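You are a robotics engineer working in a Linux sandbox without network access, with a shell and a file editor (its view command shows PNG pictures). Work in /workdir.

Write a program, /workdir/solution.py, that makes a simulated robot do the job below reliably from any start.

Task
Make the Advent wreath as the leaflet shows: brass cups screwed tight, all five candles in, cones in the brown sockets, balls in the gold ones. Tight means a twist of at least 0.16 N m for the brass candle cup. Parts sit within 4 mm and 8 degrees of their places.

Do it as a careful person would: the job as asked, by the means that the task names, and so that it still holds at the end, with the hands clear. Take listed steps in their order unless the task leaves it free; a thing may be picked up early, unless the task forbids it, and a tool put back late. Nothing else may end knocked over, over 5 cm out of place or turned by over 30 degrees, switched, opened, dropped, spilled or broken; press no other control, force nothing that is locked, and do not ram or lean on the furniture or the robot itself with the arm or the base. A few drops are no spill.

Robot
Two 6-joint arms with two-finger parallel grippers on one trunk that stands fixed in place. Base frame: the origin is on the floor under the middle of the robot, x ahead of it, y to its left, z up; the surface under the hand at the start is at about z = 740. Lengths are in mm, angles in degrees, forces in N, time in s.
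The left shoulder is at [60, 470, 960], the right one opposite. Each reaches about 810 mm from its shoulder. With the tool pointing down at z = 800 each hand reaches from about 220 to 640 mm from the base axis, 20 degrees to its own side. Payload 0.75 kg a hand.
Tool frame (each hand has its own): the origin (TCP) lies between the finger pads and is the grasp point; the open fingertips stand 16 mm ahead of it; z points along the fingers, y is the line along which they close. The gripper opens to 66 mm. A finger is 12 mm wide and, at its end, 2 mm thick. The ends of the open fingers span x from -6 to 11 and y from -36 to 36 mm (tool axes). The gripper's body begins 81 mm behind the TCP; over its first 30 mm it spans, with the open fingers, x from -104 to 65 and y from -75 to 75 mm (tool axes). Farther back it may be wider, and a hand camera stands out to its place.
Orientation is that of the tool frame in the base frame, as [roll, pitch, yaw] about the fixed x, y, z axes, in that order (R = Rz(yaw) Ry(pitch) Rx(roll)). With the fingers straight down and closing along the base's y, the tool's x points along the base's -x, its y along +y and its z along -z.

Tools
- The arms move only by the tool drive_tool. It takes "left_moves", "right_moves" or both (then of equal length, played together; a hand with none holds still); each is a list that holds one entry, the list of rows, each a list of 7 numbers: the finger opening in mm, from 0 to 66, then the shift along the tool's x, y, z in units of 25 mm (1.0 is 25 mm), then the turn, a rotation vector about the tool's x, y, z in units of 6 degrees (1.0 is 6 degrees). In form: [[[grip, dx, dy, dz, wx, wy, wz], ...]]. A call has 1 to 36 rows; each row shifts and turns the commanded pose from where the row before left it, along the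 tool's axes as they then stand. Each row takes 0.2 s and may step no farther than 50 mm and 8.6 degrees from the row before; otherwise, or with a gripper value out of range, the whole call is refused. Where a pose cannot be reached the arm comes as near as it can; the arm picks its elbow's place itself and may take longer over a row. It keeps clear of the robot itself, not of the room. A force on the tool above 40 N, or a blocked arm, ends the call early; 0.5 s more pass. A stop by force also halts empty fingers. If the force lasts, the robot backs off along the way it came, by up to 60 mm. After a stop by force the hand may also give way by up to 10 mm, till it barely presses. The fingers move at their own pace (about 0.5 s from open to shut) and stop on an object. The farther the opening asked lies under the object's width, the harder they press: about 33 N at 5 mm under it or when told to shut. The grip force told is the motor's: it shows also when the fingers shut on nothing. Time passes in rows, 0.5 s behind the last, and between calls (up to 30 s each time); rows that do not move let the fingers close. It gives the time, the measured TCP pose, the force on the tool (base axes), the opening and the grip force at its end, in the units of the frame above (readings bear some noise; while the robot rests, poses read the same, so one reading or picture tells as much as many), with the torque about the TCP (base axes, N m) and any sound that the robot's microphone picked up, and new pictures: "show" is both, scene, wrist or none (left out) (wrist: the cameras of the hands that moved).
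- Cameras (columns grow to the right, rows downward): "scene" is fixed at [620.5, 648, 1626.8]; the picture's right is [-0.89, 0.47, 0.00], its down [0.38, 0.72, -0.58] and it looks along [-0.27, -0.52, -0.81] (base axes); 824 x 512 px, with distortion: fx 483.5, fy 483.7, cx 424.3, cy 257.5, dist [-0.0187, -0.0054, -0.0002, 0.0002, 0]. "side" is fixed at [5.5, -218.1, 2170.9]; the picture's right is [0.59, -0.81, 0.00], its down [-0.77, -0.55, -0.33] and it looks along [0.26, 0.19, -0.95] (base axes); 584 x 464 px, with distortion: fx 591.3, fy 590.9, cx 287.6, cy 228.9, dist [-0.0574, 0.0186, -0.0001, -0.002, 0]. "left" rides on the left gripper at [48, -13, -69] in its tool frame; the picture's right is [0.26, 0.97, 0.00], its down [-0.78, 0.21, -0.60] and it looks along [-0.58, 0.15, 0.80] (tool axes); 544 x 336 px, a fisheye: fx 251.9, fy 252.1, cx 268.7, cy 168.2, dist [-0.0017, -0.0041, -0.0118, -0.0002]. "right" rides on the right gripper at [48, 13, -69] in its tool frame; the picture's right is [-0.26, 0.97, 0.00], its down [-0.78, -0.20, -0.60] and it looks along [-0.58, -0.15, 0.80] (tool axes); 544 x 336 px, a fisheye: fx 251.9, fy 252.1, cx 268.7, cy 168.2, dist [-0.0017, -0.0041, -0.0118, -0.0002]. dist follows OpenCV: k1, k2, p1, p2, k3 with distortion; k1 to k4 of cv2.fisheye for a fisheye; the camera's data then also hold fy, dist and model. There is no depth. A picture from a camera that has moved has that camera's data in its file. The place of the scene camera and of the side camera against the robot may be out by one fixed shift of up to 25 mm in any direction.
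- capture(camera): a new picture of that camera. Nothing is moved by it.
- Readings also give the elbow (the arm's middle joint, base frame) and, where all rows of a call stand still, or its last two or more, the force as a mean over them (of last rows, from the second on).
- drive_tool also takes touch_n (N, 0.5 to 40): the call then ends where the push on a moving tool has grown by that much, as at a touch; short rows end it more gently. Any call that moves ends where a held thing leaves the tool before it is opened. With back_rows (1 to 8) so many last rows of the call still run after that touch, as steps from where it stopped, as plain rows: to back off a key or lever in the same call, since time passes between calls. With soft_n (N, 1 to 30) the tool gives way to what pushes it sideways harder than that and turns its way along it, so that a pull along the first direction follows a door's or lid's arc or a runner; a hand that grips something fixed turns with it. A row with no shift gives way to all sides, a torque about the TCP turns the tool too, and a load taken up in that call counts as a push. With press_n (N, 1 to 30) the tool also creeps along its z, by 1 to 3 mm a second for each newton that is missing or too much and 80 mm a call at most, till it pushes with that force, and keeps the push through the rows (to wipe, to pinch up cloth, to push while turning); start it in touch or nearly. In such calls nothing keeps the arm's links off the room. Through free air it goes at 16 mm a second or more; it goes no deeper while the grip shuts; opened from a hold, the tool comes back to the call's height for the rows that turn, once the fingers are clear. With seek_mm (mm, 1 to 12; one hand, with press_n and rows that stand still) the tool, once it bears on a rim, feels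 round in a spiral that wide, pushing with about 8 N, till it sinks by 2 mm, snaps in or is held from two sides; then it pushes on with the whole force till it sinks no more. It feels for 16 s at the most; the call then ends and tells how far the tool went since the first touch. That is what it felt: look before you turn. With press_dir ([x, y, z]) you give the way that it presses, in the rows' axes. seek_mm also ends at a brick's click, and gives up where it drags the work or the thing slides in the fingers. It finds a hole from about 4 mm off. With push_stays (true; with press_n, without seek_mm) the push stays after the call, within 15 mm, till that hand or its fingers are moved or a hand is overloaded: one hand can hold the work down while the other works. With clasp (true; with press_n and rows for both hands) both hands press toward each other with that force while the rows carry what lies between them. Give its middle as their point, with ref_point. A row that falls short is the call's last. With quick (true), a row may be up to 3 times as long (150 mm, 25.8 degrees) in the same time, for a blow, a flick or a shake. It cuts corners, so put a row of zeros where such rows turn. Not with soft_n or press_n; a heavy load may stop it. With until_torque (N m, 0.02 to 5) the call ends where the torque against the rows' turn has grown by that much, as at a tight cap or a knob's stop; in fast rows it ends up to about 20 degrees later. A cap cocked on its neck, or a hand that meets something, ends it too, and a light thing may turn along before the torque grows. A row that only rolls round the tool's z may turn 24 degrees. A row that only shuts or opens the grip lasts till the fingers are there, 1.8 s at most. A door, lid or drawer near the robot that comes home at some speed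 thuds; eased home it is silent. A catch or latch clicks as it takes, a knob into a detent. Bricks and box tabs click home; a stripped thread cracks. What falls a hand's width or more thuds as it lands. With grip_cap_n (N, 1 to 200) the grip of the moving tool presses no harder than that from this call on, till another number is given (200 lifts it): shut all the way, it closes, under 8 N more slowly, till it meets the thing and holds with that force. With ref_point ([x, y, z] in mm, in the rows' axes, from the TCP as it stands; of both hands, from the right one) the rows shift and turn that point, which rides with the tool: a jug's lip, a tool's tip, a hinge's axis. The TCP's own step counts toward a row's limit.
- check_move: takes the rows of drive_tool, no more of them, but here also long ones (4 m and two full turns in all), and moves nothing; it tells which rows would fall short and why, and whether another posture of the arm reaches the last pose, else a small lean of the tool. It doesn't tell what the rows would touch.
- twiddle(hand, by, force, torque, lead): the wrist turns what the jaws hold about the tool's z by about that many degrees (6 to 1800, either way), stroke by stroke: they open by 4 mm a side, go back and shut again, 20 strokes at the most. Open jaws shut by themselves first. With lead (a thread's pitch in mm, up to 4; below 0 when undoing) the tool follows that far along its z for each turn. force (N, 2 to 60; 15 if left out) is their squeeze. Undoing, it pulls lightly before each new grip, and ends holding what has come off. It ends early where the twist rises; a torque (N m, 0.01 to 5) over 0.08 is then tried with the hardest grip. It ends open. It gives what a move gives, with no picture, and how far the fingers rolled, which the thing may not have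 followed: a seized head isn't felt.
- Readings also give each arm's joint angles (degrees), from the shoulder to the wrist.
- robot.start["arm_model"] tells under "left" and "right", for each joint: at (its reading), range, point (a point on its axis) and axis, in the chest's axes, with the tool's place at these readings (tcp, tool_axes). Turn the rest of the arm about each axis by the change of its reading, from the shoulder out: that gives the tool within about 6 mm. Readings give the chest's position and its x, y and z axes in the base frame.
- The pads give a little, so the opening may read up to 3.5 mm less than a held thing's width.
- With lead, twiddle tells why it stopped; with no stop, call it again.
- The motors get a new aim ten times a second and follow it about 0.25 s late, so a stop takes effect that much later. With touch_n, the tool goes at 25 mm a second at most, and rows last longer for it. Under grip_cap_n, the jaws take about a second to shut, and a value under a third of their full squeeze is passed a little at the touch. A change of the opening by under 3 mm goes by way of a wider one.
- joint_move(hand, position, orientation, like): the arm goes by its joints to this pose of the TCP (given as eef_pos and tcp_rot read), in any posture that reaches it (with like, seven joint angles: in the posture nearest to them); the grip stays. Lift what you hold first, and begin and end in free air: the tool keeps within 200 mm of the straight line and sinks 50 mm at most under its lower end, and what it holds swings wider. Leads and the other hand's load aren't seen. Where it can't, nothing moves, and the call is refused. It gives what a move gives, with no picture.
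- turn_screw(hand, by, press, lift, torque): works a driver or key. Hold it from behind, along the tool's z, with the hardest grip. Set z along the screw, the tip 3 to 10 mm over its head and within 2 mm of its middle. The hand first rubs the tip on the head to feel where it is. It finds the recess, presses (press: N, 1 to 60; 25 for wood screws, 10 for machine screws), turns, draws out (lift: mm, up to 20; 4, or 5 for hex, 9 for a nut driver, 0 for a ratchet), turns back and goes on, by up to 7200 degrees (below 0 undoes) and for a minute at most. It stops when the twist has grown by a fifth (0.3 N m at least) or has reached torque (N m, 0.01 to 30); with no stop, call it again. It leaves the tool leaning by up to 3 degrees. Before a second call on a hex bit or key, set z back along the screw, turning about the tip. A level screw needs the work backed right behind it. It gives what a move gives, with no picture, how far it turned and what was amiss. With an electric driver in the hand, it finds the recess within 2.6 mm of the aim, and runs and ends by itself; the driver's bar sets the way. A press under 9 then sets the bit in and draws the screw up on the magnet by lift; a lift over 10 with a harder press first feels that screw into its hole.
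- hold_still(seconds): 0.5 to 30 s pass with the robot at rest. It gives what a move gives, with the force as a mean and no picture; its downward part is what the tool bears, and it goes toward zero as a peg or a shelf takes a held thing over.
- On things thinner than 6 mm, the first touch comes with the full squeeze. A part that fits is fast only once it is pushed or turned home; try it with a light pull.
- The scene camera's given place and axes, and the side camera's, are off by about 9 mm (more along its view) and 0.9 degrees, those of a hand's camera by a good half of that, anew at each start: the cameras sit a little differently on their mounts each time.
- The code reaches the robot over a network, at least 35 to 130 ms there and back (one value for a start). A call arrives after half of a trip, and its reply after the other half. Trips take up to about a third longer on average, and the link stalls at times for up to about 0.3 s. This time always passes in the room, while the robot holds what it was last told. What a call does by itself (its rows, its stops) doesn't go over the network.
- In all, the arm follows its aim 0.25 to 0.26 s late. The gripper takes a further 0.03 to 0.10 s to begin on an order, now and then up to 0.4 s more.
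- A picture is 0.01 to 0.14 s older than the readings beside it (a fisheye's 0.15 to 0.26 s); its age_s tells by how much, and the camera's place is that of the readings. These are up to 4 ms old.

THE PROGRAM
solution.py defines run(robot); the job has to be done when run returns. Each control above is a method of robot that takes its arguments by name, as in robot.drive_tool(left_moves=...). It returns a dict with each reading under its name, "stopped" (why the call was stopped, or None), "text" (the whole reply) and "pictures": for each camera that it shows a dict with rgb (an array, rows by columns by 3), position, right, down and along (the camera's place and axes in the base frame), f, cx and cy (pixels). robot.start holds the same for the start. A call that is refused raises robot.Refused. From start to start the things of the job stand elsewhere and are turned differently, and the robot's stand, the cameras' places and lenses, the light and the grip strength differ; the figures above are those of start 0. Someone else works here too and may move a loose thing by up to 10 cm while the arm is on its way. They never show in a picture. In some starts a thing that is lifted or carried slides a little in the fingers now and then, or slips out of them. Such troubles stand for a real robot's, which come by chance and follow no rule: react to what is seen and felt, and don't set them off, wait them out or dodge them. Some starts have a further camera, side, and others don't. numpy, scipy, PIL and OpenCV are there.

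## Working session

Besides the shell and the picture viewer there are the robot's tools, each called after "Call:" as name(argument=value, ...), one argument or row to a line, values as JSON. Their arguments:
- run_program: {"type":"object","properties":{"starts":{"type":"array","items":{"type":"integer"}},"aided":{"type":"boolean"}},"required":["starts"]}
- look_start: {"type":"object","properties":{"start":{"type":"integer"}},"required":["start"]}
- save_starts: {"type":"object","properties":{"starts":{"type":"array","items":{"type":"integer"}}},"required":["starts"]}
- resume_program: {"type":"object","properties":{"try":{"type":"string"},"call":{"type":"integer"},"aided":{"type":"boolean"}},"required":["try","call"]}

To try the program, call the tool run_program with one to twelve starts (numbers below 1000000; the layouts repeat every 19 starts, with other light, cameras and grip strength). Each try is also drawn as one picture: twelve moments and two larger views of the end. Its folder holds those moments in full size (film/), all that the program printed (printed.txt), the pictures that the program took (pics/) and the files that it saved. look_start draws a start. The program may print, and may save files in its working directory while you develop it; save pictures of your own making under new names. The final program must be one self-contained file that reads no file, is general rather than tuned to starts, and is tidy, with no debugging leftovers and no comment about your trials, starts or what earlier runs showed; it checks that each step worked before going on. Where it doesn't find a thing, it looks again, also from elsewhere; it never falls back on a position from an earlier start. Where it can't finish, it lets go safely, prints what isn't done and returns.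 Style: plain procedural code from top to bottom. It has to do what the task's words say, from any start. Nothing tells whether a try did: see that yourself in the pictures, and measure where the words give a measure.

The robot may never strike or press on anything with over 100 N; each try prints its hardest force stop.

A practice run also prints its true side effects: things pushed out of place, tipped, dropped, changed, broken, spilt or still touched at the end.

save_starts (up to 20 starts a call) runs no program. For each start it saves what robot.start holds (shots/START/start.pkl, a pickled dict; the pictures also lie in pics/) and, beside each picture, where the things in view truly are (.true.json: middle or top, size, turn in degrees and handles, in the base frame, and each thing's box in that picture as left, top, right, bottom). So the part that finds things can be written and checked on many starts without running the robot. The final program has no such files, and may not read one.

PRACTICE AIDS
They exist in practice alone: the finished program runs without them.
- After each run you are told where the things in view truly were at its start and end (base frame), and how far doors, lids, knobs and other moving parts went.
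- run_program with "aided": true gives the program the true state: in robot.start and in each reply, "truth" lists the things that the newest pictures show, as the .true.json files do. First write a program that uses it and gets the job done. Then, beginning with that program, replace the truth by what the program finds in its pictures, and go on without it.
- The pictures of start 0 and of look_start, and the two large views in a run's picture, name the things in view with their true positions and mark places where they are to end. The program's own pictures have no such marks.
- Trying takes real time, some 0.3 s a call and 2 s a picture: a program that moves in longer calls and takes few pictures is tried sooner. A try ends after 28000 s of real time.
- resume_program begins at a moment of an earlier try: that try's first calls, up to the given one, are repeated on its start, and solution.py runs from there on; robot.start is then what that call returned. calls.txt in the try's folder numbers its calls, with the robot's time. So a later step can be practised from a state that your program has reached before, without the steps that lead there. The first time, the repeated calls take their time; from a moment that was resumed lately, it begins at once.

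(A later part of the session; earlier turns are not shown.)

View /workdir/v/m1.png

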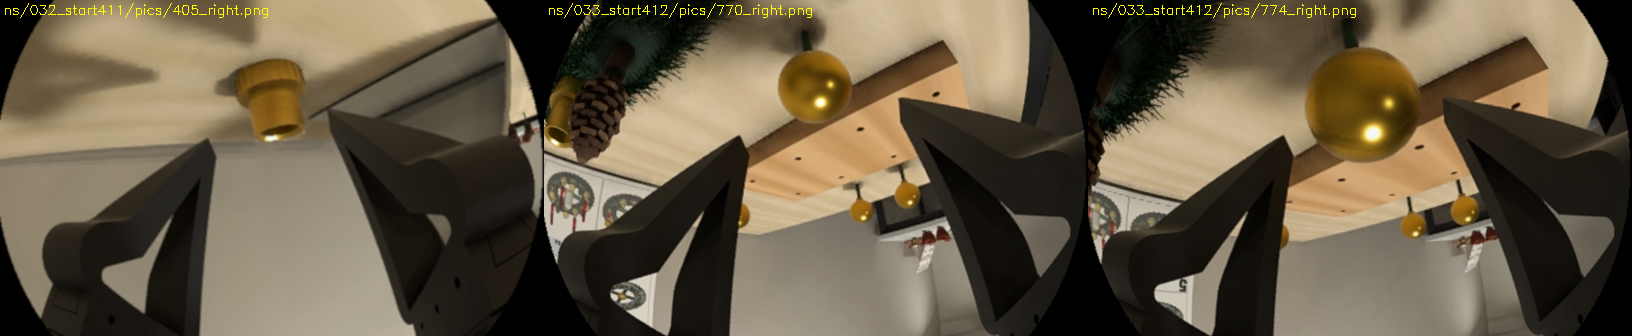

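```bash
cd /workdir; ls; wc -l solution.py solution_032.py; diff solution.py solution_032.py | head -150; python3 -c "import ast;ast.parse(open('/workdir/solution.py').read())"; grep -n "DEBUG\|open(" solution.py | head
```

```text
chk
dev
dev_bak_0230
dev_bak_0630
dev_bak_1230
mont.py
pics
runs
shots
solution.py
solution_032.py
start0
tr.py
v
  2231 solution.py
  2209 solution_032.py
  4440 total
761c761
< BOXES = {"block": (256.0, 130.0, 25.0), "rack": (224.0, 62.0, 32.0)}
---
> BOXES = {"rack": (224.0, 62.0, 32.0), "block": (256.0, 130.0, 25.0)}
1115,1127d1114
< def match_box(timber, name):
<     """Where a holder best fits a map of its wood with 5 mm cells: score, yaw and cell."""
<     around = np.stack(np.meshgrid(np.arange(-32, 33) * 5.0, np.arange(-32, 33) * 5.0, indexing="ij"), -1)
<     matches = []
<     for yaw in np.radians(np.arange(0, 180, 3)):
<         gap = (np.abs(around @ rot_z(yaw)[:2, :2]) - np.array(BOXES[name][:2]) / 2).max(-1)
<         inside, border = gap < 0, (gap > 0) & (gap < 20)
<         score = cv2.filter2D(timber, -1, np.float32(inside / inside.sum() - border / border.sum()),
<                              borderType=cv2.BORDER_CONSTANT)
<         matches.append((score.max(), yaw, int(score.argmax())))
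<     return max(matches)
< 
< 
1129,1130c1116
<     """Place the pick block and the candle rack by their redder wood. Either can pass for the other,
<     so they are matched in both orders."""
---
>     """Place the candle rack and the pick block by their redder wood."""
1132a1119,1120
>     timber = sum(colour for colour, _ in layers) / (sum(seen for _, seen in layers) + 0.1)
>     around = np.stack([*np.meshgrid(np.arange(-32, 33) * 5.0, np.arange(-32, 33) * 5.0, indexing="ij")], -1)
1134,1145c1122,1133
<     known, ways = WORLD["boxes"], []
<     for names in (("block", "rack"), ("rack", "block")):
<         timber = sum(colour for colour, _ in layers) / (sum(seen for _, seen in layers) + 0.1)
<         total, WORLD["boxes"] = 0.0, dict(known)
<         for name in names:
<             score, yaw, cell = match_box(timber, name)
<             if score > 0.15:
<                 total += score
<                 WORLD["boxes"][name] = table[cell], rot_z(yaw)
<                 timber[box_distance(name, table)[0].reshape(timber.shape) < 15] = 0
<         ways.append((total, WORLD["boxes"]))
<     WORLD["boxes"] = max(ways, key=lambda way: way[0])[1]
---
>     for name, (length, width, _) in BOXES.items():
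>         best = []
>         for yaw in np.radians(np.arange(0, 180, 3)):
>             gap = (np.abs(around @ rot_z(yaw)[:2, :2]) - [length / 2, width / 2]).max(-1)
>             inside, border = gap < 0, (gap > 0) & (gap < 20)
>             score = cv2.filter2D(timber, -1, np.float32(inside / inside.sum() - border / border.sum()),
>                                  borderType=cv2.BORDER_CONSTANT)
>             best.append((score.max(), yaw, int(score.argmax())))
>         score, yaw, i = max(best)
>         if score > 0.15:
>             WORLD["boxes"][name] = table[i], rot_z(yaw)
>             timber[box_distance(name, table)[0].reshape(timber.shape) < 15] = 0
1561,1562d1548
< # How far (mm) the long parts can slide down between the pads and still be held.
< LONG_SLIDES = {"pillar": (7, 14, 21, 28), "candle": (12, 24, 36, 48)}
1594,1596c1580,1581
< def fit_held(hand, view, slide, swing, turn=0.0, sunk=0.0, above=-1.0):
<     """Fit the held part, which may have slid (mm) and swung (degrees) between the pads;
<     the fit begins with the part turned and sunk by so much."""
---
> def fit_held(hand, view, slide, swing, turn=0.0, above=-1.0):
>     """Fit the held part, which may have slid (mm) and swung (degrees) between the pads, beginning with a turn."""
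1603d1587
<     foot = thing["p"] + GRIP[kind][0] * (thing["axis"] - axis) - sunk * axis[2] * axis
1605c1589
<     found = fit_part([view], new_part(kind, foot, axis),
---
>     found = fit_part([view], new_part(kind, thing["p"] + GRIP[kind][0] * (thing["axis"] - axis), axis),
1617,1622d1600
< def fit_sunk(hand, view, found):
<     """This fit or a clearly better one, of a long part that has slid far down between the pads."""
<     fits = [fit_held(hand, view, 5.0, 6.0, sunk=sunk) for sunk in LONG_SLIDES.get(ARM[hand]["held"]["kind"], ())]
<     return max([found] + [f for f in fits if clearly_better(f, found)], key=lambda f: f["count"])
< 
< 
1632c1610
<         fits.append(fit_sunk(hand, view, fit_held(hand, view, 7.0, 10.0)))
---
>         fits.append(fit_held(hand, view, 7.0, 10.0))
1648c1626
<     found = fit_sunk(hand, view, swung if kind not in PICKS and clearly_better(swung, slid) else slid)
---
>     found = swung if kind not in PICKS and clearly_better(swung, slid) else slid
```

Call:
run_program(
  starts=[420,421,422,423,424,425,426,427,428,429,430,431],
)

```text
start 420: the program ran to its end; ended at 2575 s after 1955 calls; force stops 0; side effects: none; picture: runs/038_start420/film.png
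truly, at the start (base frame, mm): fir wreath ring middle [426.0, -64.0, 759.0], turned -91.0 degrees; red candle middle [503.0, -277.0, 821.0], turned -85.0 degrees; pine cone pick middle [404.0, 160.0, 775.0], turned -141.0 degrees; gold ball pick middle [427.0, 407.0, 774.0], turned -91.0 degrees; red candle middle [508.0, -333.0, 821.0], turned -85.0 degrees; pine cone pick middle [536.0, 272.0, 775.0], turned -176.0 degrees; gold ball pick middle [571.0, 153.0, 773.0], turned 131.0 degrees; red candle middle [513.0, -389.0, 821.0], turned -85.0 degrees; pine cone pick middle [593.0, 298.0, 775.0], turned 10.0 degrees; gold ball pick middle [304.0, 212.0, 773.0], turned -105.0 degrees; red candle middle [518.0, -445.0, 821.0], turned -85.0 degrees; pine cone pick middle [506.0, 349.0, 775.0], turned 179.0 degrees; gold ball pick middle [491.0, 162.0, 774.0], turned -74.0 degrees; white pillar candle middle [667.0, -452.0, 790.0], turned -30.0 degrees; brass candle cup middle [342.0, -311.0, 758.0], turned -165.0 degrees; brass candle cup middle [356.0, -524.0, 758.0], turned 45.0 degrees
truly, at the end (base frame, mm): fir wreath ring middle [434.0, -59.0, 759.0], turned -74.0 degrees; red candle middle [374.0, -166.0, 850.0], turned -65.0 degrees; pine cone pick middle [602.0, -56.0, 765.0], turned 60.0 degrees; gold ball pick middle [328.0, -122.0, 793.0], turned 154.0 degrees; red candle middle [328.0, 0.0, 850.0], turned -72.0 degrees; pine cone pick middle [312.0, -61.0, 795.0], turned 112.0 degrees; gold ball pick middle [496.0, -164.0, 793.0], turned 87.0 degrees; red candle middle [540.0, -119.0, 850.0], turned -90.0 degrees; pine cone pick middle [435.0, -181.0, 795.0], turned -86.0 degrees; gold ball pick middle [370.0, 47.0, 794.0], turned 173.0 degrees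; red candle middle [493.0, 47.0, 850.0], turned -58.0 degrees; pine cone pick middle [554.0, -57.0, 795.0], turned 177.0 degrees; gold ball pick middle [537.0, 3.0, 794.0], turned -126.0 degrees; white pillar candle middle [434.0, -59.0, 801.0], turned 15.0 degrees; brass candle cup middle [374.0, -166.0, 780.0], turned -118.0 degrees; brass candle cup middle [327.0, 0.0, 780.0], turned 137.0 degrees
Trouble: the cup did not go into its place
Trouble: the cup does not sit right
Trouble: the cone does not sit right
Trouble: no loose cone is within reach
Trouble: no loose cone is within reach
Trouble: no loose cone is within reach
Trouble: no loose cone is within reach
Trouble: no loose cone is within reach
Trouble: no loose cone is within reach
Trouble: no loose cone is within reach
Not done: cones in the brown sockets (1 missing)

start 421: the program ran to its end; ended at 2011 s after 1545 calls; force stops 0; side effects: none; picture: runs/038_start421/film.png
truly, at the start (base frame, mm): fir wreath ring middle [426.0, -67.0, 759.0], turned -91.0 degrees; red candle middle [522.0, -272.0, 821.0], turned -88.0 degrees; pine cone pick middle [655.0, 313.0, 775.0], turned -60.0 degrees; gold ball pick middle [568.0, 160.0, 774.0], turned -44.0 degrees; red candle middle [524.0, -328.0, 821.0], turned -88.0 degrees; pine cone pick middle [464.0, 143.0, 775.0], turned 12.0 degrees; gold ball pick middle [293.0, 160.0, 773.0], turned -133.0 degrees; red candle middle [525.0, -384.0, 821.0], turned -88.0 degrees; pine cone pick middle [295.0, 450.0, 775.0], turned -17.0 degrees; gold ball pick middle [682.0, 238.0, 774.0], turned 5.0 degrees; red candle middle [527.0, -440.0, 821.0], turned -88.0 degrees; pine cone pick middle [578.0, 302.0, 775.0], turned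 -41.0 degrees; gold ball pick middle [275.0, 385.0, 774.0], turned 180.0 degrees; white pillar candle middle [610.0, -386.0, 790.0], turned 49.0 degrees; brass candle cup middle [347.0, -437.0, 758.0], turned -7.0 degrees; brass candle cup middle [417.0, -362.0, 758.0], turned -137.0 degrees
truly, at the end (base frame, mm): fir wreath ring middle [433.0, -65.0, 759.0], turned -75.0 degrees; red candle middle [494.0, 41.0, 850.0], turned -62.0 degrees; pine cone pick middle [433.0, -189.0, 795.0], turned -44.0 degrees; gold ball pick middle [330.0, -127.0, 793.0], turned -49.0 degrees; red candle middle [539.0, -126.0, 850.0], turned -9.0 degrees; pine cone pick middle [311.0, -66.0, 795.0], turned 17.0 degrees; gold ball pick middle [497.0, -170.0, 793.0], turned 147.0 degrees; red candle middle [327.0, -5.0, 850.0], turned 7.0 degrees; pine cone pick middle [432.0, 57.0, 795.0], turned 28.0 degrees; gold ball pick middle [538.0, -4.0, 793.0], turned -19.0 degrees; red candle middle [372.0, -171.0, 850.0], turned -49.0 degrees; pine cone pick middle [555.0, -65.0, 795.0], turned -86.0 degrees; gold ball pick middle [372.0, 38.0, 793.0], turned -124.0 degrees; white pillar candle middle [433.0, -65.0, 801.0], turned 87.0 degrees; brass candle cup middle [373.0, -171.0, 780.0], turned 62.0 degrees; brass candle cup middle [327.0, -5.0, 780.0], turned -94.0 degrees
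Trouble: a part slipped out of the right hand
Trouble: a cup is not where it was thought to be

start 422: the program ran to its end; ended at 1253 s after 1059 calls; force stops 0; side effects: none; picture: runs/038_start422/film.png
truly, at the start (base frame, mm): fir wreath ring middle [409.0, -50.0, 759.0], turned -88.0 degrees; red candle middle [516.0, -271.0, 821.0], turned -89.0 degrees; pine cone pick middle [628.0, 382.0, 775.0], turned -143.0 degrees; gold ball pick middle [346.0, 409.0, 774.0], turned -84.0 degrees; red candle middle [517.0, -327.0, 821.0], turned -89.0 degrees; pine cone pick middle [321.0, 180.0, 775.0], turned -87.0 degrees; gold ball pick middle [592.0, 208.0, 773.0], turned -127.0 degrees; red candle middle [518.0, -383.0, 821.0], turned -89.0 degrees; pine cone pick middle [229.0, 353.0, 775.0], turned 110.0 degrees; gold ball pick middle [650.0, 303.0, 774.0], turned -72.0 degrees; red candle middle [519.0, -439.0, 821.0], turned -89.0 degrees; pine cone pick middle [510.0, 167.0, 775.0], turned 1.0 degrees; gold ball pick middle [505.0, 240.0, 779.0], turned -90.0 degrees; white pillar candle middle [397.0, -422.0, 790.0], turned -47.0 degrees; brass candle cup middle [276.0, -478.0, 758.0], turned -30.0 degrees; brass candle cup middle [613.0, -323.0, 758.0], turned 150.0 degrees
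truly, at the end (base frame, mm): fir wreath ring middle [412.0, -48.0, 759.0], turned -82.0 degrees; red candle middle [339.0, -146.0, 850.0], turned -64.0 degrees; pine cone pick middle [532.0, -65.0, 795.0], turned 179.0 degrees; gold ball pick middle [366.0, 63.0, 794.0], turned 160.0 degrees; red candle middle [315.0, 25.0, 850.0], turned -73.0 degrees; pine cone pick middle [396.0, -168.0, 795.0], turned -56.0 degrees; gold ball pick middle [525.0, -1.0, 793.0], turned -177.0 degrees; red candle middle [510.0, -122.0, 850.0], turned -92.0 degrees; pine cone pick middle [425.0, 72.0, 795.0], turned -157.0 degrees; gold ball pick middle [460.0, -161.0, 793.0], turned -97.0 degrees; red candle middle [487.0, 49.0, 850.0], turned -61.0 degrees; pine cone pick middle [293.0, -35.0, 795.0], turned -16.0 degrees; gold ball pick middle [301.0, -97.0, 794.0], turned -161.0 degrees; white pillar candle middle [412.0, -48.0, 801.0], turned -6.0 degrees; brass candle cup middle [486.0, 49.0, 780.0], turned 117.0 degrees; brass candle cup middle [339.0, -146.0, 780.0], turned -163.0 degrees

start 423: the program ran to its end; ended at 1650 s after 1306 calls; force stops 0; side effects: none; picture: runs/038_start423/film.png
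truly, at the start (base frame, mm): fir wreath ring middle [408.0, -99.0, 759.0], turned -93.0 degrees; red candle middle [523.0, -326.0, 821.0], turned -90.0 degrees; pine cone pick middle [522.0, 344.0, 775.0], turned -93.0 degrees; gold ball pick middle [453.0, 329.0, 774.0], turned -2.0 degrees; red candle middle [524.0, -382.0, 821.0], turned -90.0 degrees; pine cone pick middle [380.0, 110.0, 775.0], turned -4.0 degrees; gold ball pick middle [317.0, 132.0, 753.0], turned 64.0 degrees; red candle middle [524.0, -438.0, 821.0], turned -90.0 degrees; pine cone pick middle [339.0, 391.0, 775.0], turned 122.0 degrees; gold ball pick middle [602.0, 151.0, 774.0], turned 135.0 degrees; red candle middle [524.0, -494.0, 821.0], turned -90.0 degrees; pine cone pick middle [328.0, 330.0, 775.0], turned 87.0 degrees; gold ball pick middle [612.0, 260.0, 774.0], turned 6.0 degrees; white pillar candle middle [288.0, -610.0, 790.0], turned 62.0 degrees; brass candle cup middle [314.0, -317.0, 758.0], turned 107.0 degrees; brass candle cup middle [398.0, -604.0, 758.0], turned -92.0 degrees
truly, at the end (base frame, mm): fir wreath ring middle [411.0, -93.0, 759.0], turned -76.0 degrees; red candle middle [347.0, -197.0, 850.0], turned -64.0 degrees; pine cone pick middle [533.0, -94.0, 795.0], turned -173.0 degrees; gold ball pick middle [352.0, 14.0, 793.0], turned -100.0 degrees; red candle middle [306.0, -29.0, 850.0], turned -72.0 degrees; pine cone pick middle [408.0, -215.0, 795.0], turned 16.0 degrees; gold ball pick middle [468.0, -201.0, 794.0], turned -157.0 degrees; red candle middle [515.0, -156.0, 850.0], turned -104.0 degrees; pine cone pick middle [411.0, 30.0, 795.0], turned -3.0 degrees; gold ball pick middle [517.0, -32.0, 794.0], turned 88.0 degrees;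 red candle middle [474.0, 12.0, 850.0], turned -68.0 degrees; pine cone pick middle [289.0, -90.0, 795.0], turned -44.0 degrees; gold ball pick middle [303.0, -153.0, 793.0], turned -86.0 degrees; white pillar candle middle [411.0, -92.0, 801.0], turned 140.0 degrees; brass candle cup middle [474.0, 12.0, 780.0], turned -163.0 degrees; brass candle cup middle [306.0, -29.0, 780.0], turned 9.0 degrees
Trouble: the cup did not go into its place
Trouble: a cup is not where it was thought to be
Trouble: no loose pillar is within reach

start 424: the program ran to its end; ended at 1281 s after 1036 calls; force stops 0; side effects: none; picture: runs/038_start424/film.png
truly, at the start (base frame, mm): fir wreath ring middle [352.0, -9.0, 759.0], turned -89.0 degrees; red candle middle [492.0, -261.0, 821.0], turned -98.0 degrees; pine cone pick middle [257.0, 513.0, 775.0], turned -157.0 degrees; gold ball pick middle [476.0, 511.0, 774.0], turned 92.0 degrees; red candle middle [484.0, -316.0, 821.0], turned -98.0 degrees; pine cone pick middle [343.0, 485.0, 775.0], turned 147.0 degrees; gold ball pick middle [292.0, 230.0, 773.0], turned -171.0 degrees; red candle middle [477.0, -372.0, 821.0], turned -98.0 degrees; pine cone pick middle [444.0, 186.0, 775.0], turned -91.0 degrees; gold ball pick middle [383.0, 194.0, 774.0], turned 31.0 degrees; red candle middle [469.0, -427.0, 821.0], turned -98.0 degrees; pine cone pick middle [597.0, 417.0, 775.0], turned 33.0 degrees; gold ball pick middle [481.0, 288.0, 774.0], turned -8.0 degrees; white pillar candle middle [366.0, -406.0, 790.0], turned -65.0 degrees; brass candle cup middle [393.0, -275.0, 758.0], turned -172.0 degrees; brass candle cup middle [216.0, -405.0, 758.0], turned -160.0 degrees
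truly, at the end (base frame, mm): fir wreath ring middle [362.0, -4.0, 759.0], turned -86.0 degrees; red candle middle [281.0, -96.0, 850.0], turned -64.0 degrees; pine cone pick middle [385.0, 116.0, 795.0], turned -154.0 degrees; gold ball pick middle [477.0, 35.0, 793.0], turned 85.0 degrees; red candle middle [453.0, -84.0, 850.0], turned -88.0 degrees; pine cone pick middle [241.0, 20.0, 795.0], turned 122.0 degrees; gold ball pick middle [322.0, 111.0, 793.0], turned -148.0 degrees; red candle middle [269.0, 76.0, 850.0], turned -72.0 degrees; pine cone pick middle [479.0, -26.0, 795.0], turned -14.0 degrees; gold ball pick middle [401.0, -119.0, 793.0], turned 22.0 degrees; red candle middle [441.0, 88.0, 850.0], turned -48.0 degrees; pine cone pick middle [337.0, -121.0, 795.0], turned 17.0 degrees; gold ball pick middle [248.0, -44.0, 793.0], turned -25.0 degrees; white pillar candle middle [361.0, -3.0, 801.0], turned -20.0 degrees; brass candle cup middle [453.0, -84.0, 780.0], turned -155.0 degrees; brass candle cup middle [442.0, 88.0, 780.0], turned -152.0 degrees

start 425: the program ran to its end; ended at 1362 s after 1146 calls; force stops 0; side effects: none; picture: runs/038_start425/film.png
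truly, at the start (base frame, mm): fir wreath ring middle [431.0, -3.0, 759.0], turned -93.0 degrees; red candle middle [577.0, -236.0, 821.0], turned -80.0 degrees; pine cone pick middle [344.0, 218.0, 775.0], turned 85.0 degrees; gold ball pick middle [400.0, 216.0, 774.0], turned 5.0 degrees; red candle middle [586.0, -291.0, 821.0], turned -80.0 degrees; pine cone pick middle [600.0, 302.0, 775.0], turned 155.0 degrees; gold ball pick middle [483.0, 451.0, 773.0], turned -145.0 degrees; red candle middle [595.0, -347.0, 821.0], turned -80.0 degrees; pine cone pick middle [294.0, 485.0, 775.0], turned -134.0 degrees; gold ball pick middle [407.0, 484.0, 774.0], turned 47.0 degrees; red candle middle [605.0, -402.0, 821.0], turned -80.0 degrees; pine cone pick middle [595.0, 229.0, 775.0], turned 84.0 degrees; gold ball pick middle [478.0, 221.0, 774.0], turned 94.0 degrees; white pillar candle middle [486.0, -379.0, 790.0], turned -51.0 degrees; brass candle cup middle [291.0, -236.0, 758.0], turned 42.0 degrees; brass candle cup middle [347.0, -419.0, 758.0], turned 145.0 degrees
truly, at the end (base frame, mm): fir wreath ring middle [427.0, -6.0, 759.0], turned -93.0 degrees; red candle middle [337.0, -87.0, 850.0], turned -52.0 degrees; pine cone pick middle [465.0, 111.0, 795.0], turned 24.0 degrees; gold ball pick middle [544.0, 20.0, 793.0], turned -62.0 degrees; red candle middle [508.0, -97.0, 850.0], turned -93.0 degrees; pine cone pick middle [543.0, -45.0, 795.0], turned 146.0 degrees; gold ball pick middle [308.0, -32.0, 794.0], turned 90.0 degrees; red candle middle [345.0, 85.0, 850.0], turned -61.0 degrees; pine cone pick middle [311.0, 32.0, 795.0], turned 45.0 degrees; gold ball pick middle [402.0, 112.0, 793.0], turned -76.0 degrees; red candle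 middle [518.0, 76.0, 850.0], turned -57.0 degrees; pine cone pick middle [390.0, -122.0, 795.0], turned 17.0 degrees; gold ball pick middle [452.0, -124.0, 793.0], turned -4.0 degrees; white pillar candle middle [426.0, -6.0, 801.0], turned -12.0 degrees; brass candle cup middle [336.0, -87.0, 780.0], turned 45.0 degrees; brass candle cup middle [345.0, 85.0, 780.0], turned 63.0 degrees

start 426: the program ran to its end; ended at 1237 s after 1026 calls; force stops 0; side effects: none; picture: runs/038_start426/film.png
truly, at the start (base frame, mm): fir wreath ring middle [377.0, -67.0, 759.0], turned -90.0 degrees; red candle middle [525.0, -271.0, 821.0], turned -90.0 degrees; pine cone pick middle [234.0, 389.0, 775.0], turned 148.0 degrees; gold ball pick middle [624.0, 426.0, 774.0], turned -113.0 degrees; red candle middle [525.0, -327.0, 821.0], turned -90.0 degrees; pine cone pick middle [458.0, 396.0, 775.0], turned -101.0 degrees; gold ball pick middle [534.0, 206.0, 773.0], turned -117.0 degrees; red candle middle [525.0, -383.0, 821.0], turned -90.0 degrees; pine cone pick middle [395.0, 421.0, 775.0], turned 50.0 degrees; gold ball pick middle [642.0, 154.0, 774.0], turned 179.0 degrees; red candle middle [525.0, -439.0, 821.0], turned -90.0 degrees; pine cone pick middle [384.0, 145.0, 775.0], turned 155.0 degrees; gold ball pick middle [688.0, 268.0, 774.0], turned -109.0 degrees; white pillar candle middle [251.0, -561.0, 790.0], turned 75.0 degrees; brass candle cup middle [426.0, -454.0, 758.0], turned 15.0 degrees; brass candle cup middle [326.0, -470.0, 758.0], turned -108.0 degrees
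truly, at the end (base frame, mm): fir wreath ring middle [387.0, -60.0, 759.0], turned -81.0 degrees; red candle middle [315.0, -159.0, 850.0], turned -64.0 degrees; pine cone pick middle [400.0, 61.0, 795.0], turned -133.0 degrees; gold ball pick middle [438.0, -173.0, 794.0], turned -168.0 degrees; red candle middle [289.0, 11.0, 850.0], turned -72.0 degrees; pine cone pick middle [509.0, -74.0, 795.0], turned 145.0 degrees; gold ball pick middle [274.0, -110.0, 794.0], turned -157.0 degrees; red candle middle [486.0, -132.0, 850.0], turned -94.0 degrees; pine cone pick middle [266.0, -47.0, 795.0], turned 65.0 degrees; gold ball pick middle [497.0, -11.0, 793.0], turned 160.0 degrees; red candle middle [459.0, 38.0, 850.0], turned -88.0 degrees; pine cone pick middle [374.0, -180.0, 795.0], turned 92.0 degrees; gold ball pick middle [339.0, 50.0, 794.0], turned -101.0 degrees; white pillar candle middle [387.0, -60.0, 801.0], turned 150.0 degrees; brass candle cup middle [486.0, -132.0, 780.0], turned 49.0 degrees; brass candle cup middle [459.0, 38.0, 780.0], turned 6.0 degrees

start 427: the program ran to its end; ended at 1733 s after 1396 calls; force stops 0; side effects: none; picture: runs/038_start427/film.png
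truly, at the start (base frame, mm): fir wreath ring middle [398.0, -10.0, 759.0], turned -91.0 degrees; red candle middle [459.0, -242.0, 821.0], turned -94.0 degrees; pine cone pick middle [494.0, 189.0, 775.0], turned -68.0 degrees; gold ball pick middle [278.0, 249.0, 774.0], turned 14.0 degrees; red candle middle [455.0, -298.0, 821.0], turned -94.0 degrees; pine cone pick middle [257.0, 398.0, 775.0], turned -135.0 degrees; gold ball pick middle [427.0, 213.0, 773.0], turned 60.0 degrees; red candle middle [451.0, -354.0, 821.0], turned -94.0 degrees; pine cone pick middle [338.0, 232.0, 775.0], turned 34.0 degrees; gold ball pick middle [462.0, 416.0, 774.0], turned -97.0 degrees; red candle middle [448.0, -410.0, 821.0], turned -94.0 degrees; pine cone pick middle [599.0, 395.0, 775.0], turned 31.0 degrees; gold ball pick middle [496.0, 303.0, 774.0], turned 116.0 degrees; white pillar candle middle [223.0, -459.0, 790.0], turned 106.0 degrees; brass candle cup middle [367.0, -366.0, 758.0], turned 120.0 degrees; brass candle cup middle [331.0, -510.0, 758.0], turned -84.0 degrees
truly, at the end (base frame, mm): fir wreath ring middle [391.0, -9.0, 759.0], turned -95.0 degrees; red candle middle [298.0, -88.0, 850.0], turned -66.0 degrees; pine cone pick middle [347.0, -123.0, 795.0], turned -21.0 degrees; gold ball pick middle [372.0, 109.0, 793.0], turned -81.0 degrees; red candle middle [469.0, -102.0, 850.0], turned -62.0 degrees; pine cone pick middle [277.0, 35.0, 795.0], turned -151.0 degrees; gold ball pick middle [411.0, -128.0, 793.0], turned 4.0 degrees; red candle middle [313.0, 84.0, 850.0], turned -77.0 degrees; pine cone pick middle [434.0, 107.0, 795.0], turned -106.0 degrees; gold ball pick middle [513.0, 11.0, 794.0], turned -67.0 degrees;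 red candle middle [484.0, 69.0, 850.0], turned -52.0 degrees; pine cone pick middle [506.0, -51.0, 795.0], turned -7.0 degrees; gold ball pick middle [271.0, -31.0, 793.0], turned 25.0 degrees; white pillar candle middle [392.0, -9.0, 801.0], turned 19.0 degrees; brass candle cup middle [313.0, 84.0, 780.0], turned -84.0 degrees; brass candle cup middle [485.0, 69.0, 780.0], turned -131.0 degrees
Trouble: the cup does not sit right
Trouble: the cup does not sit right

start 428: the program ran to its end; ended at 1216 s after 1001 calls; force stops 0; side effects: none; picture: runs/038_start428/film.png
truly, at the start (base frame, mm): fir wreath ring middle [355.0, -9.0, 759.0], turned -90.0 degrees; red candle middle [502.0, -232.0, 821.0], turned -79.0 degrees; pine cone pick middle [540.0, 200.0, 775.0], turned -126.0 degrees; gold ball pick middle [243.0, 270.0, 779.0], turned -85.0 degrees; red candle middle [513.0, -287.0, 821.0], turned -79.0 degrees; pine cone pick middle [321.0, 472.0, 775.0], turned -119.0 degrees; gold ball pick middle [272.0, 189.0, 773.0], turned 86.0 degrees; red candle middle [523.0, -342.0, 821.0], turned -79.0 degrees; pine cone pick middle [387.0, 396.0, 775.0], turned -20.0 degrees; gold ball pick middle [453.0, 204.0, 774.0], turned -12.0 degrees; red candle middle [533.0, -397.0, 821.0], turned -79.0 degrees; pine cone pick middle [530.0, 302.0, 775.0], turned -154.0 degrees; gold ball pick middle [513.0, 439.0, 774.0], turned -112.0 degrees; white pillar candle middle [206.0, -407.0, 790.0], turned -9.0 degrees; brass candle cup middle [242.0, -242.0, 758.0], turned -102.0 degrees; brass candle cup middle [308.0, -446.0, 758.0], turned 152.0 degrees
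truly, at the end (base frame, mm): fir wreath ring middle [365.0, -6.0, 759.0], turned -93.0 degrees; red candle middle [274.0, -88.0, 850.0], turned -47.0 degrees; pine cone pick middle [481.0, -43.0, 795.0], turned 169.0 degrees; gold ball pick middle [340.0, 113.0, 793.0], turned -1.0 degrees; red candle middle [447.0, -96.0, 850.0], turned -87.0 degrees; pine cone pick middle [250.0, 30.0, 795.0], turned 146.0 degrees; gold ball pick middle [392.0, -123.0, 793.0], turned 106.0 degrees; red candle middle [283.0, 85.0, 850.0], turned -71.0 degrees; pine cone pick middle [404.0, 110.0, 795.0], turned 40.0 degrees; gold ball pick middle [486.0, 18.0, 793.0], turned -69.0 degrees; red candle middle [456.0, 76.0, 850.0], turned -50.0 degrees; pine cone pick middle [328.0, -122.0, 795.0], turned 116.0 degrees; gold ball pick middle [247.0, -33.0, 794.0], turned 137.0 degrees; white pillar candle middle [365.0, -6.0, 801.0], turned 54.0 degrees; brass candle cup middle [283.0, 85.0, 780.0], turned 114.0 degrees; brass candle cup middle [456.0, 76.0, 780.0], turned 110.0 degrees

start 429: the program ran to its end; ended at 1214 s after 959 calls; force stops 0; side effects: none; picture: runs/038_start429/film.png
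truly, at the start (base frame, mm): fir wreath ring middle [364.0, -113.0, 759.0], turned -88.0 degrees; red candle middle [472.0, -328.0, 821.0], turned -89.0 degrees; pine cone pick middle [200.0, 88.0, 775.0], turned -107.0 degrees; gold ball pick middle [352.0, 100.0, 774.0], turned -136.0 degrees; red candle middle [473.0, -384.0, 821.0], turned -89.0 degrees; pine cone pick middle [340.0, 371.0, 775.0], turned 152.0 degrees; gold ball pick middle [578.0, 292.0, 773.0], turned -11.0 degrees; red candle middle [474.0, -440.0, 821.0], turned -89.0 degrees; pine cone pick middle [372.0, 300.0, 775.0], turned 102.0 degrees; gold ball pick middle [502.0, 325.0, 774.0], turned -88.0 degrees; red candle middle [476.0, -496.0, 821.0], turned -89.0 degrees; pine cone pick middle [451.0, 261.0, 781.0], turned -89.0 degrees; gold ball pick middle [553.0, 174.0, 774.0], turned -24.0 degrees; white pillar candle middle [371.0, -494.0, 790.0], turned -132.0 degrees; brass candle cup middle [592.0, -481.0, 758.0], turned 70.0 degrees; brass candle cup middle [291.0, -359.0, 758.0], turned -87.0 degrees
truly, at the end (base frame, mm): fir wreath ring middle [363.0, -119.0, 759.0], turned -90.0 degrees; red candle middle [276.0, -205.0, 850.0], turned -56.0 degrees; pine cone pick middle [332.0, -234.0, 795.0], turned -176.0 degrees; gold ball pick middle [396.0, -237.0, 794.0], turned -123.0 degrees; red candle middle [449.0, -204.0, 850.0], turned -99.0 degrees; pine cone pick middle [480.0, -150.0, 795.0], turned 173.0 degrees; gold ball pick middle [246.0, -152.0, 793.0], turned -80.0 degrees; red candle middle [276.0, -32.0, 850.0], turned -72.0 degrees; pine cone pick middle [245.0, -87.0, 795.0], turned -91.0 degrees; gold ball pick middle [332.0, -2.0, 794.0], turned -87.0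 degrees; red candle middle [449.0, -32.0, 850.0], turned -82.0 degrees; pine cone pick middle [394.0, -1.0, 795.0], turned -71.0 degrees; gold ball pick middle [482.0, -89.0, 793.0], turned -18.0 degrees; white pillar candle middle [363.0, -118.0, 801.0], turned -79.0 degrees; brass candle cup middle [276.0, -32.0, 780.0], turned 81.0 degrees; brass candle cup middle [449.0, -205.0, 780.0], turned -41.0 degrees
Trouble: a part slipped out of the right hand

start 430: the program ran to its end; ended at 1629 s after 1336 calls; force stops 0; side effects: none; picture: runs/038_start430/film.png
truly, at the start (base frame, mm): fir wreath ring middle [435.0, -64.0, 759.0], turned -88.0 degrees; red candle middle [525.0, -320.0, 821.0], turned -85.0 degrees; pine cone pick middle [590.0, 358.0, 775.0], turned -74.0 degrees; gold ball pick middle [270.0, 138.0, 774.0], turned 172.0 degrees; red candle middle [530.0, -376.0, 821.0], turned -85.0 degrees; pine cone pick middle [381.0, 426.0, 775.0], turned 40.0 degrees; gold ball pick middle [529.0, 144.0, 773.0], turned 170.0 degrees; red candle middle [534.0, -432.0, 821.0], turned -85.0 degrees; pine cone pick middle [649.0, 250.0, 775.0], turned 12.0 degrees; gold ball pick middle [301.0, 421.0, 774.0], turned -14.0 degrees; red candle middle [539.0, -488.0, 821.0], turned -85.0 degrees; pine cone pick middle [653.0, 327.0, 775.0], turned -136.0 degrees; gold ball pick middle [353.0, 161.0, 774.0], turned -138.0 degrees; white pillar candle middle [303.0, -492.0, 790.0], turned 26.0 degrees; brass candle cup middle [428.0, -455.0, 758.0], turned -61.0 degrees; brass candle cup middle [395.0, -282.0, 758.0], turned -84.0 degrees
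truly, at the end (base frame, mm): fir wreath ring middle [441.0, -60.0, 759.0], turned -71.0 degrees; red candle middle [388.0, -170.0, 850.0], turned -62.0 degrees; pine cone pick middle [450.0, -182.0, 795.0], turned 127.0 degrees; gold ball pick middle [508.0, -159.0, 793.0], turned 151.0 degrees; red candle middle [331.0, -8.0, 850.0], turned -68.0 degrees; pine cone pick middle [432.0, 61.0, 795.0], turned 75.0 degrees; gold ball pick middle [542.0, 8.0, 793.0], turned -168.0 degrees; red candle middle [551.0, -114.0, 850.0], turned -71.0 degrees; pine cone pick middle [563.0, -52.0, 795.0], turned -24.0 degrees; gold ball pick middle [374.0, 41.0, 794.0], turned 20.0 degrees; red candle middle [494.0, 49.0, 850.0], turned -53.0 degrees; pine cone pick middle [320.0, -70.0, 795.0], turned 174.0 degrees; gold ball pick middle [341.0, -130.0, 794.0], turned -96.0 degrees; white pillar candle middle [441.0, -60.0, 801.0], turned 77.0 degrees; brass candle cup middle [388.0, -170.0, 780.0], turned -67.0 degrees; brass candle cup middle [331.0, -7.0, 780.0], turned -48.0 degrees
Trouble: a cup is not where it was thought to be
Trouble: the candle does not sit right

start 431: the program ran to its end; ended at 1324 s after 1044 calls; force stops 0; side effects: none; picture: runs/038_start431/film.png
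truly, at the start (base frame, mm): fir wreath ring middle [386.0, -63.0, 759.0], turned -92.0 degrees; red candle middle [526.0, -273.0, 821.0], turned -81.0 degrees; pine cone pick middle [288.0, 158.0, 775.0], turned -29.0 degrees; gold ball pick middle [386.0, 418.0, 774.0], turned 90.0 degrees; red candle middle [535.0, -329.0, 821.0], turned -81.0 degrees; pine cone pick middle [575.0, 423.0, 775.0], turned -137.0 degrees; gold ball pick middle [571.0, 264.0, 773.0], turned 87.0 degrees; red candle middle [543.0, -384.0, 821.0], turned -81.0 degrees; pine cone pick middle [579.0, 197.0, 775.0], turned -130.0 degrees; gold ball pick middle [467.0, 427.0, 774.0], turned -29.0 degrees; red candle middle [551.0, -439.0, 821.0], turned -81.0 degrees; pine cone pick middle [449.0, 148.0, 775.0], turned -10.0 degrees; gold ball pick middle [348.0, 149.0, 774.0], turned 93.0 degrees; white pillar candle middle [332.0, -401.0, 790.0], turned 76.0 degrees; brass candle cup middle [309.0, -589.0, 758.0], turned -29.0 degrees; brass candle cup middle [412.0, -393.0, 758.0], turned 88.0 degrees
truly, at the end (base frame, mm): fir wreath ring middle [388.0, -59.0, 759.0], turned -84.0 degrees; red candle middle [466.0, 35.0, 850.0], turned -38.0 degrees; pine cone pick middle [369.0, -178.0, 795.0], turned -98.0 degrees; gold ball pick middle [346.0, 54.0, 794.0], turned 121.0 degrees; red candle middle [294.0, 18.0, 850.0], turned 13.0 degrees; pine cone pick middle [268.0, -39.0, 795.0], turned -172.0 degrees; gold ball pick middle [503.0, -14.0, 793.0], turned 107.0 degrees; red candle middle [483.0, -137.0, 850.0], turned -8.0 degrees; pine cone pick middle [508.0, -79.0, 795.0], turned -131.0 degrees; gold ball pick middle [273.0, -103.0, 794.0], turned -32.0 degrees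; red candle middle [311.0, -154.0, 850.0], turned -33.0 degrees; pine cone pick middle [408.0, 61.0, 795.0], turned 26.0 degrees; gold ball pick middle [431.0, -173.0, 793.0], turned 24.0 degrees; white pillar candle middle [388.0, -59.0, 801.0], turned 113.0 degrees; brass candle cup middle [311.0, -153.0, 780.0], turned 52.0 degrees; brass candle cup middle [294.0, 18.0, 780.0], turned 169.0 degrees
```

View /workdir/runs/038_start420/film.png

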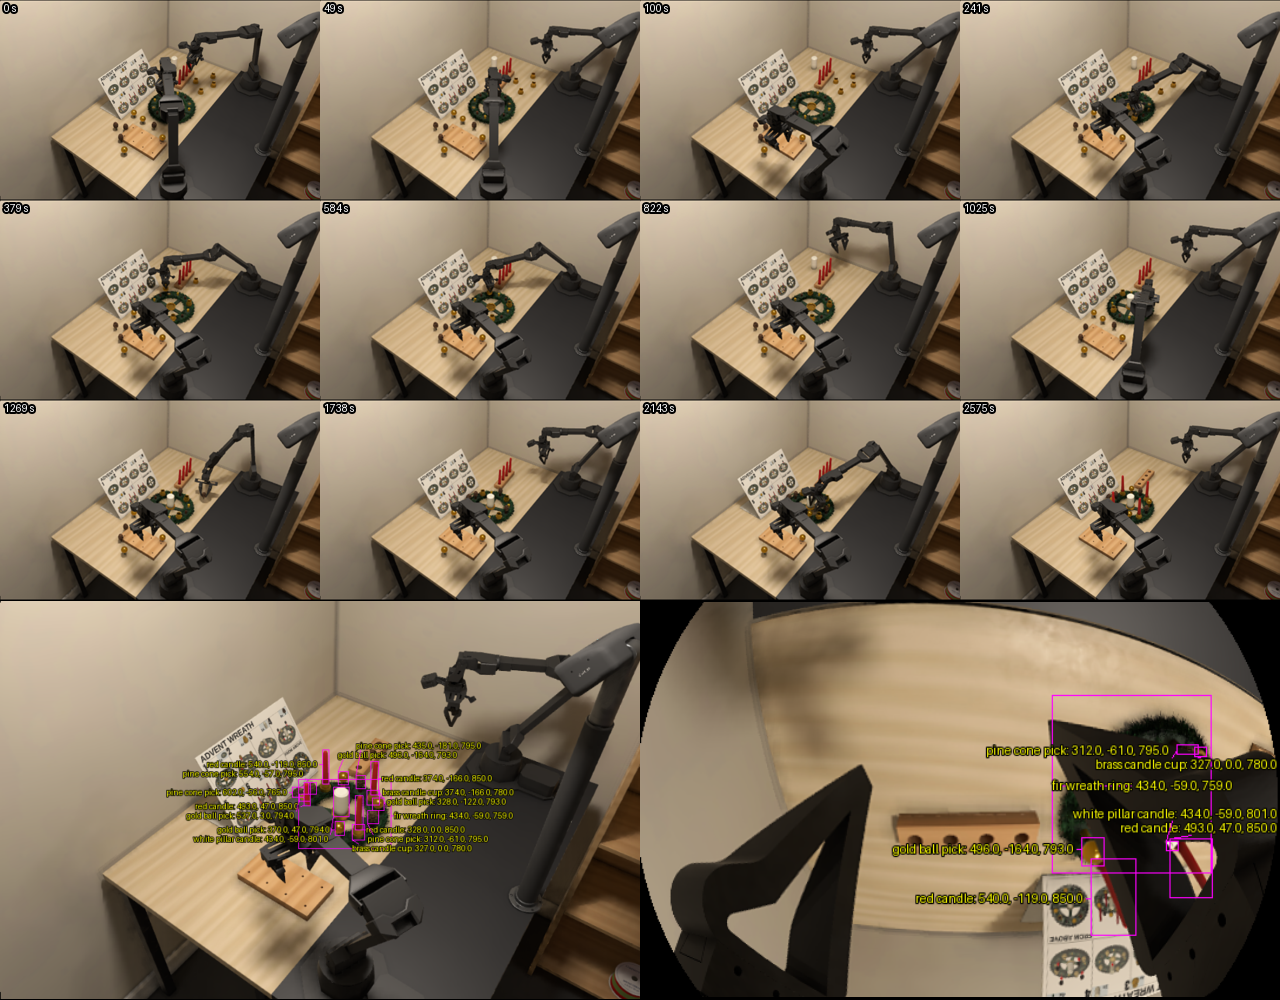

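```bash
cd /workdir; cp solution.py solution_038.py; ls runs/038_start420; cat runs/038_start420/printed.txt | head -30; ls runs/038_start420/pics | wc -l; cat dev/seq.py; ls dev
```

```text
calls.txt
film
film.png
pics
printed.txt
solution.py
Trouble: the cup did not go into its place
Trouble: the cup does not sit right
Trouble: the cone does not sit right
Trouble: no loose cone is within reach
Trouble: no loose cone is within reach
Trouble: no loose cone is within reach
Trouble: no loose cone is within reach
Trouble: no loose cone is within reach
Trouble: no loose cone is within reach
Trouble: no loose cone is within reach
Not done: cones in the brown sockets (1 missing)
828
import sys,glob,json,numpy as np
r=sys.argv[1]; a,b=int(sys.argv[2]),int(sys.argv[3])
L={int(l.split()[0]):float(l.split()[1]) for l in open(f'/workdir/runs/{r}/calls.txt')}
pics=sorted(glob.glob(f'/workdir/runs/{r}/pics/*.json'),key=lambda p:int(p.split('/')[-1].split('_')[0]))[4:]
caps=[(int(l.split()[0]),float(l.split()[1])) for l in open(f'/workdir/runs/{r}/calls.txt') if 'capture' in l]
out=[]
for (n,t),p in zip(caps,pics):
    if a<=t<=b:
        j=json.load(open(p)); out.append(f"{p.split('/')[-1][:-5][:6]} t{t:.0f} {np.round(j['position']).astype(int).tolist()}".replace(', ',','))
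print('; '.join(out))
__pycache__
b1.py
b2.py
b3.py
b4.py
b5.py
ba0.py
build.py
build_x.py
c1.py
c2.py
c3.py
c4.py
cam.py
core.py
cs.py
cs2.py
cs3.py
cs4.py
drops.txt
dv.py
e1.py
e10.py
e11.py
e12.py
e13.py
e14.py
e15.py
e16.py
e17.py
e18.py
e19.py
e2.py
e3.py
e4.py
e5.py
e6.py
e7.py
e8.py
e9.py
ed.py
ex.py
f1.py
final.py
fit0.py
g1.py
g10.py
g11.py
g12.py
g2.py
g3.py
g4.py
g5.py
g6.py
g7.py
g8.py
g9.py
hs.py
k1.py
k10.py
k11.py
k12.py
k2.py
k3.py
k4.py
k5.py
k6.py
k7.py
k8.py
k9.py
kin.py
l1.py
l2.py
l3.py
lg
lg2
m1.py
m2.py
m3.py
m4.py
m5.py
mc.py
mont.py
mp.py
p1_base.py
p2_motion.py
p3_vision.py
p4_ring.py
p5_things.py
p6_plan.py
p7_skills.py
p8_run.py
p9_debug.py
pl.py
r1.py
r10.py
r11.py
r12.py
r13.py
r2.py
r3.py
r4.py
r5.py
r6.py
r7.py
r8.py
r9.py
rp.py
s1.py
sc.py
sc2.py
sc3.py
seq.py
show.py
sm
sol032.py
solution_final.py
spoil.txt
st1.py
st2.py
steps.txt
sum.py
t1.py
t2.py
t3.py
topple.txt
tries
x1.py
x2.py
x3.py
x4.py
x5.py
xlib.py
zz.py
```

```bash
cd /workdir/dev; python3 seq.py 038_start420 930 1450; echo; cat mont.py; head -3 ../runs/038_start420/calls.txt
```

```text
712_ri t930 [397,-55,892]; 715_ri t933 [394,-57,861]; 729_ri t949 [412,-102,878]; 732_ri t955 [586,-448,926]; 735_ri t958 [604,-442,871]; 740_ri t963 [601,-444,911]; 743_ri t968 [382,-103,918]; 747_ri t971 [384,-107,901]; 760_ri t982 [378,-116,941]; 764_le t994 [502,292,888]; 768_le t998 [520,285,836]; 773_le t1002 [516,287,875]; 776_le t1007 [260,-10,892]; 780_le t1010 [264,-8,875]; 793_le t1021 [265,-10,850]; 799_le t1026 [253,13,903]; 803_ri t1039 [299,-157,914]; 806_ri t1041 [304,-135,861]; 811_ri t1046 [302,-136,904]; 814_ri t1050 [286,-297,873]; 817_ri t1054 [390,-232,904]; 821_ri t1058 [388,-232,885]; 832_ri t1066 [390,-231,860]; 837_ri t1071 [379,-245,916]; 842_le t1083 [310,113,887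]; 846_le t1087 [336,120,834]; 852_le t1092 [334,122,878]; 855_le t1098 [261,-11,899]; 859_le t1101 [261,-9,877]; 872_le t1111 [264,-10,851]; 877_le t1116 [255,10,904]; 881_ri t1129 [324,-174,900]; 884_ri t1132 [318,-143,850]; 890_ri t1137 [319,-140,892]; 894_ri t1143 [496,-106,890]; 898_ri t1146 [494,-107,872]; 909_ri t1160 [291,-300,859]; 912_ri t1166 [495,-105,887]; 916_ri t1170 [495,-105,868]; 927_ri t1183 [291,-304,862]; 930_ri t1189 [490,-103,887]; 934_ri t1192 [493,-107,866]; 946_ri t1206 [292,-304,858]; 949_ri t1212 [507,-122,888]; 953_ri t1215 [506,-123,868]; 964_ri t1228 [292,-304,859]; 967_ri t1234 [504,-122,882]; 971_ri t1237 [505,-124,864]; 980_ri t1249 [295,-304,856]; 983_ri t1254 [520,-135,885]; 987_ri t1257 [523,-138,862]; 998_ri t1269 [296,-301,854]; 1001_r t1274 [523,-135,885]; 1005_r t1277 [522,-138,861]; 1014_r t1285 [523,-136,833]; 1019_r t1290 [513,-173,879]; 1026_r t1298 [256,-101,1073]; 1029_r t1301 [213,-175,1073]; 1032_r t1304 [235,-175,1086]; 1035_r t1309 [354,-384,1069]; 1038_r t1314 [426,-435,1093]; 1041_r t1317 [254,-411,1076]; 1044_r t1320 [209,-421,1086]; 1048_l t1326 [250,84,1075]; 1051_l t1329 [217,162,1061]; 1054_l t1332 [231,163,1070]; 1058_l t1337 [370,373,1063]; 1061_l t1341 [432,423,1075]; 1064_l t1346 [267,412,1066]; 1067_l t1348 [218,428,1072]; 1071_l t1366 [495,441,888]; 1075_l t1369 [493,412,832]; 1080_l t1374 [497,414,876]; 1083_l t1380 [263,-13,895]; 1087_l t1383 [264,-8,874]; 1106_l t1399 [266,-9,848]; 1111_l t1404 [260,12,903]; 1116_r t1416 [326,-174,897]; 1120_r t1419 [321,-144,849]; 1128_r t1427 [319,-141,886]; 1131_r t1432 [494,-105,888]; 1135_r t1436 [494,-106,866]; 1145_r t1448 [289,-302,858]

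import sys, cv2, numpy as np
def mont(files, out, cols, scale=1.0, labels=None):
    ims=[cv2.imread(f) if isinstance(f,str) else f for f in files]
    ims=[cv2.resize(i,None,fx=scale,fy=scale,interpolation=cv2.INTER_CUBIC if scale>1 else cv2.INTER_AREA) for i in ims]
    h=max(i.shape[0] for i in ims); w=max(i.shape[1] for i in ims)
    rows=(len(ims)+cols-1)//cols
    M=np.zeros((rows*h,cols*w,3),np.uint8)
    for k,i in enumerate(ims):
        i=i.copy()
        t=labels[k] if labels else (files[k][-34:] if isinstance(files[k],str) else str(k))
        cv2.putText(i,t,(3,14),cv2.FONT_HERSHEY_SIMPLEX,0.45,(0,255,255),1)
        M[(k//cols)*h:(k//cols)*h+i.shape[0],(k%cols)*w:(k%cols)*w+i.shape[1]]=i
    cv2.imwrite(out,M)
if __name__=='__main__':
    mont(sys.argv[4:],sys.argv[1],int(sys.argv[2]),float(sys.argv[3]))
1 0.8 s joint_move
2 1.6 s joint_move
3 4.3 s drive_tool
```

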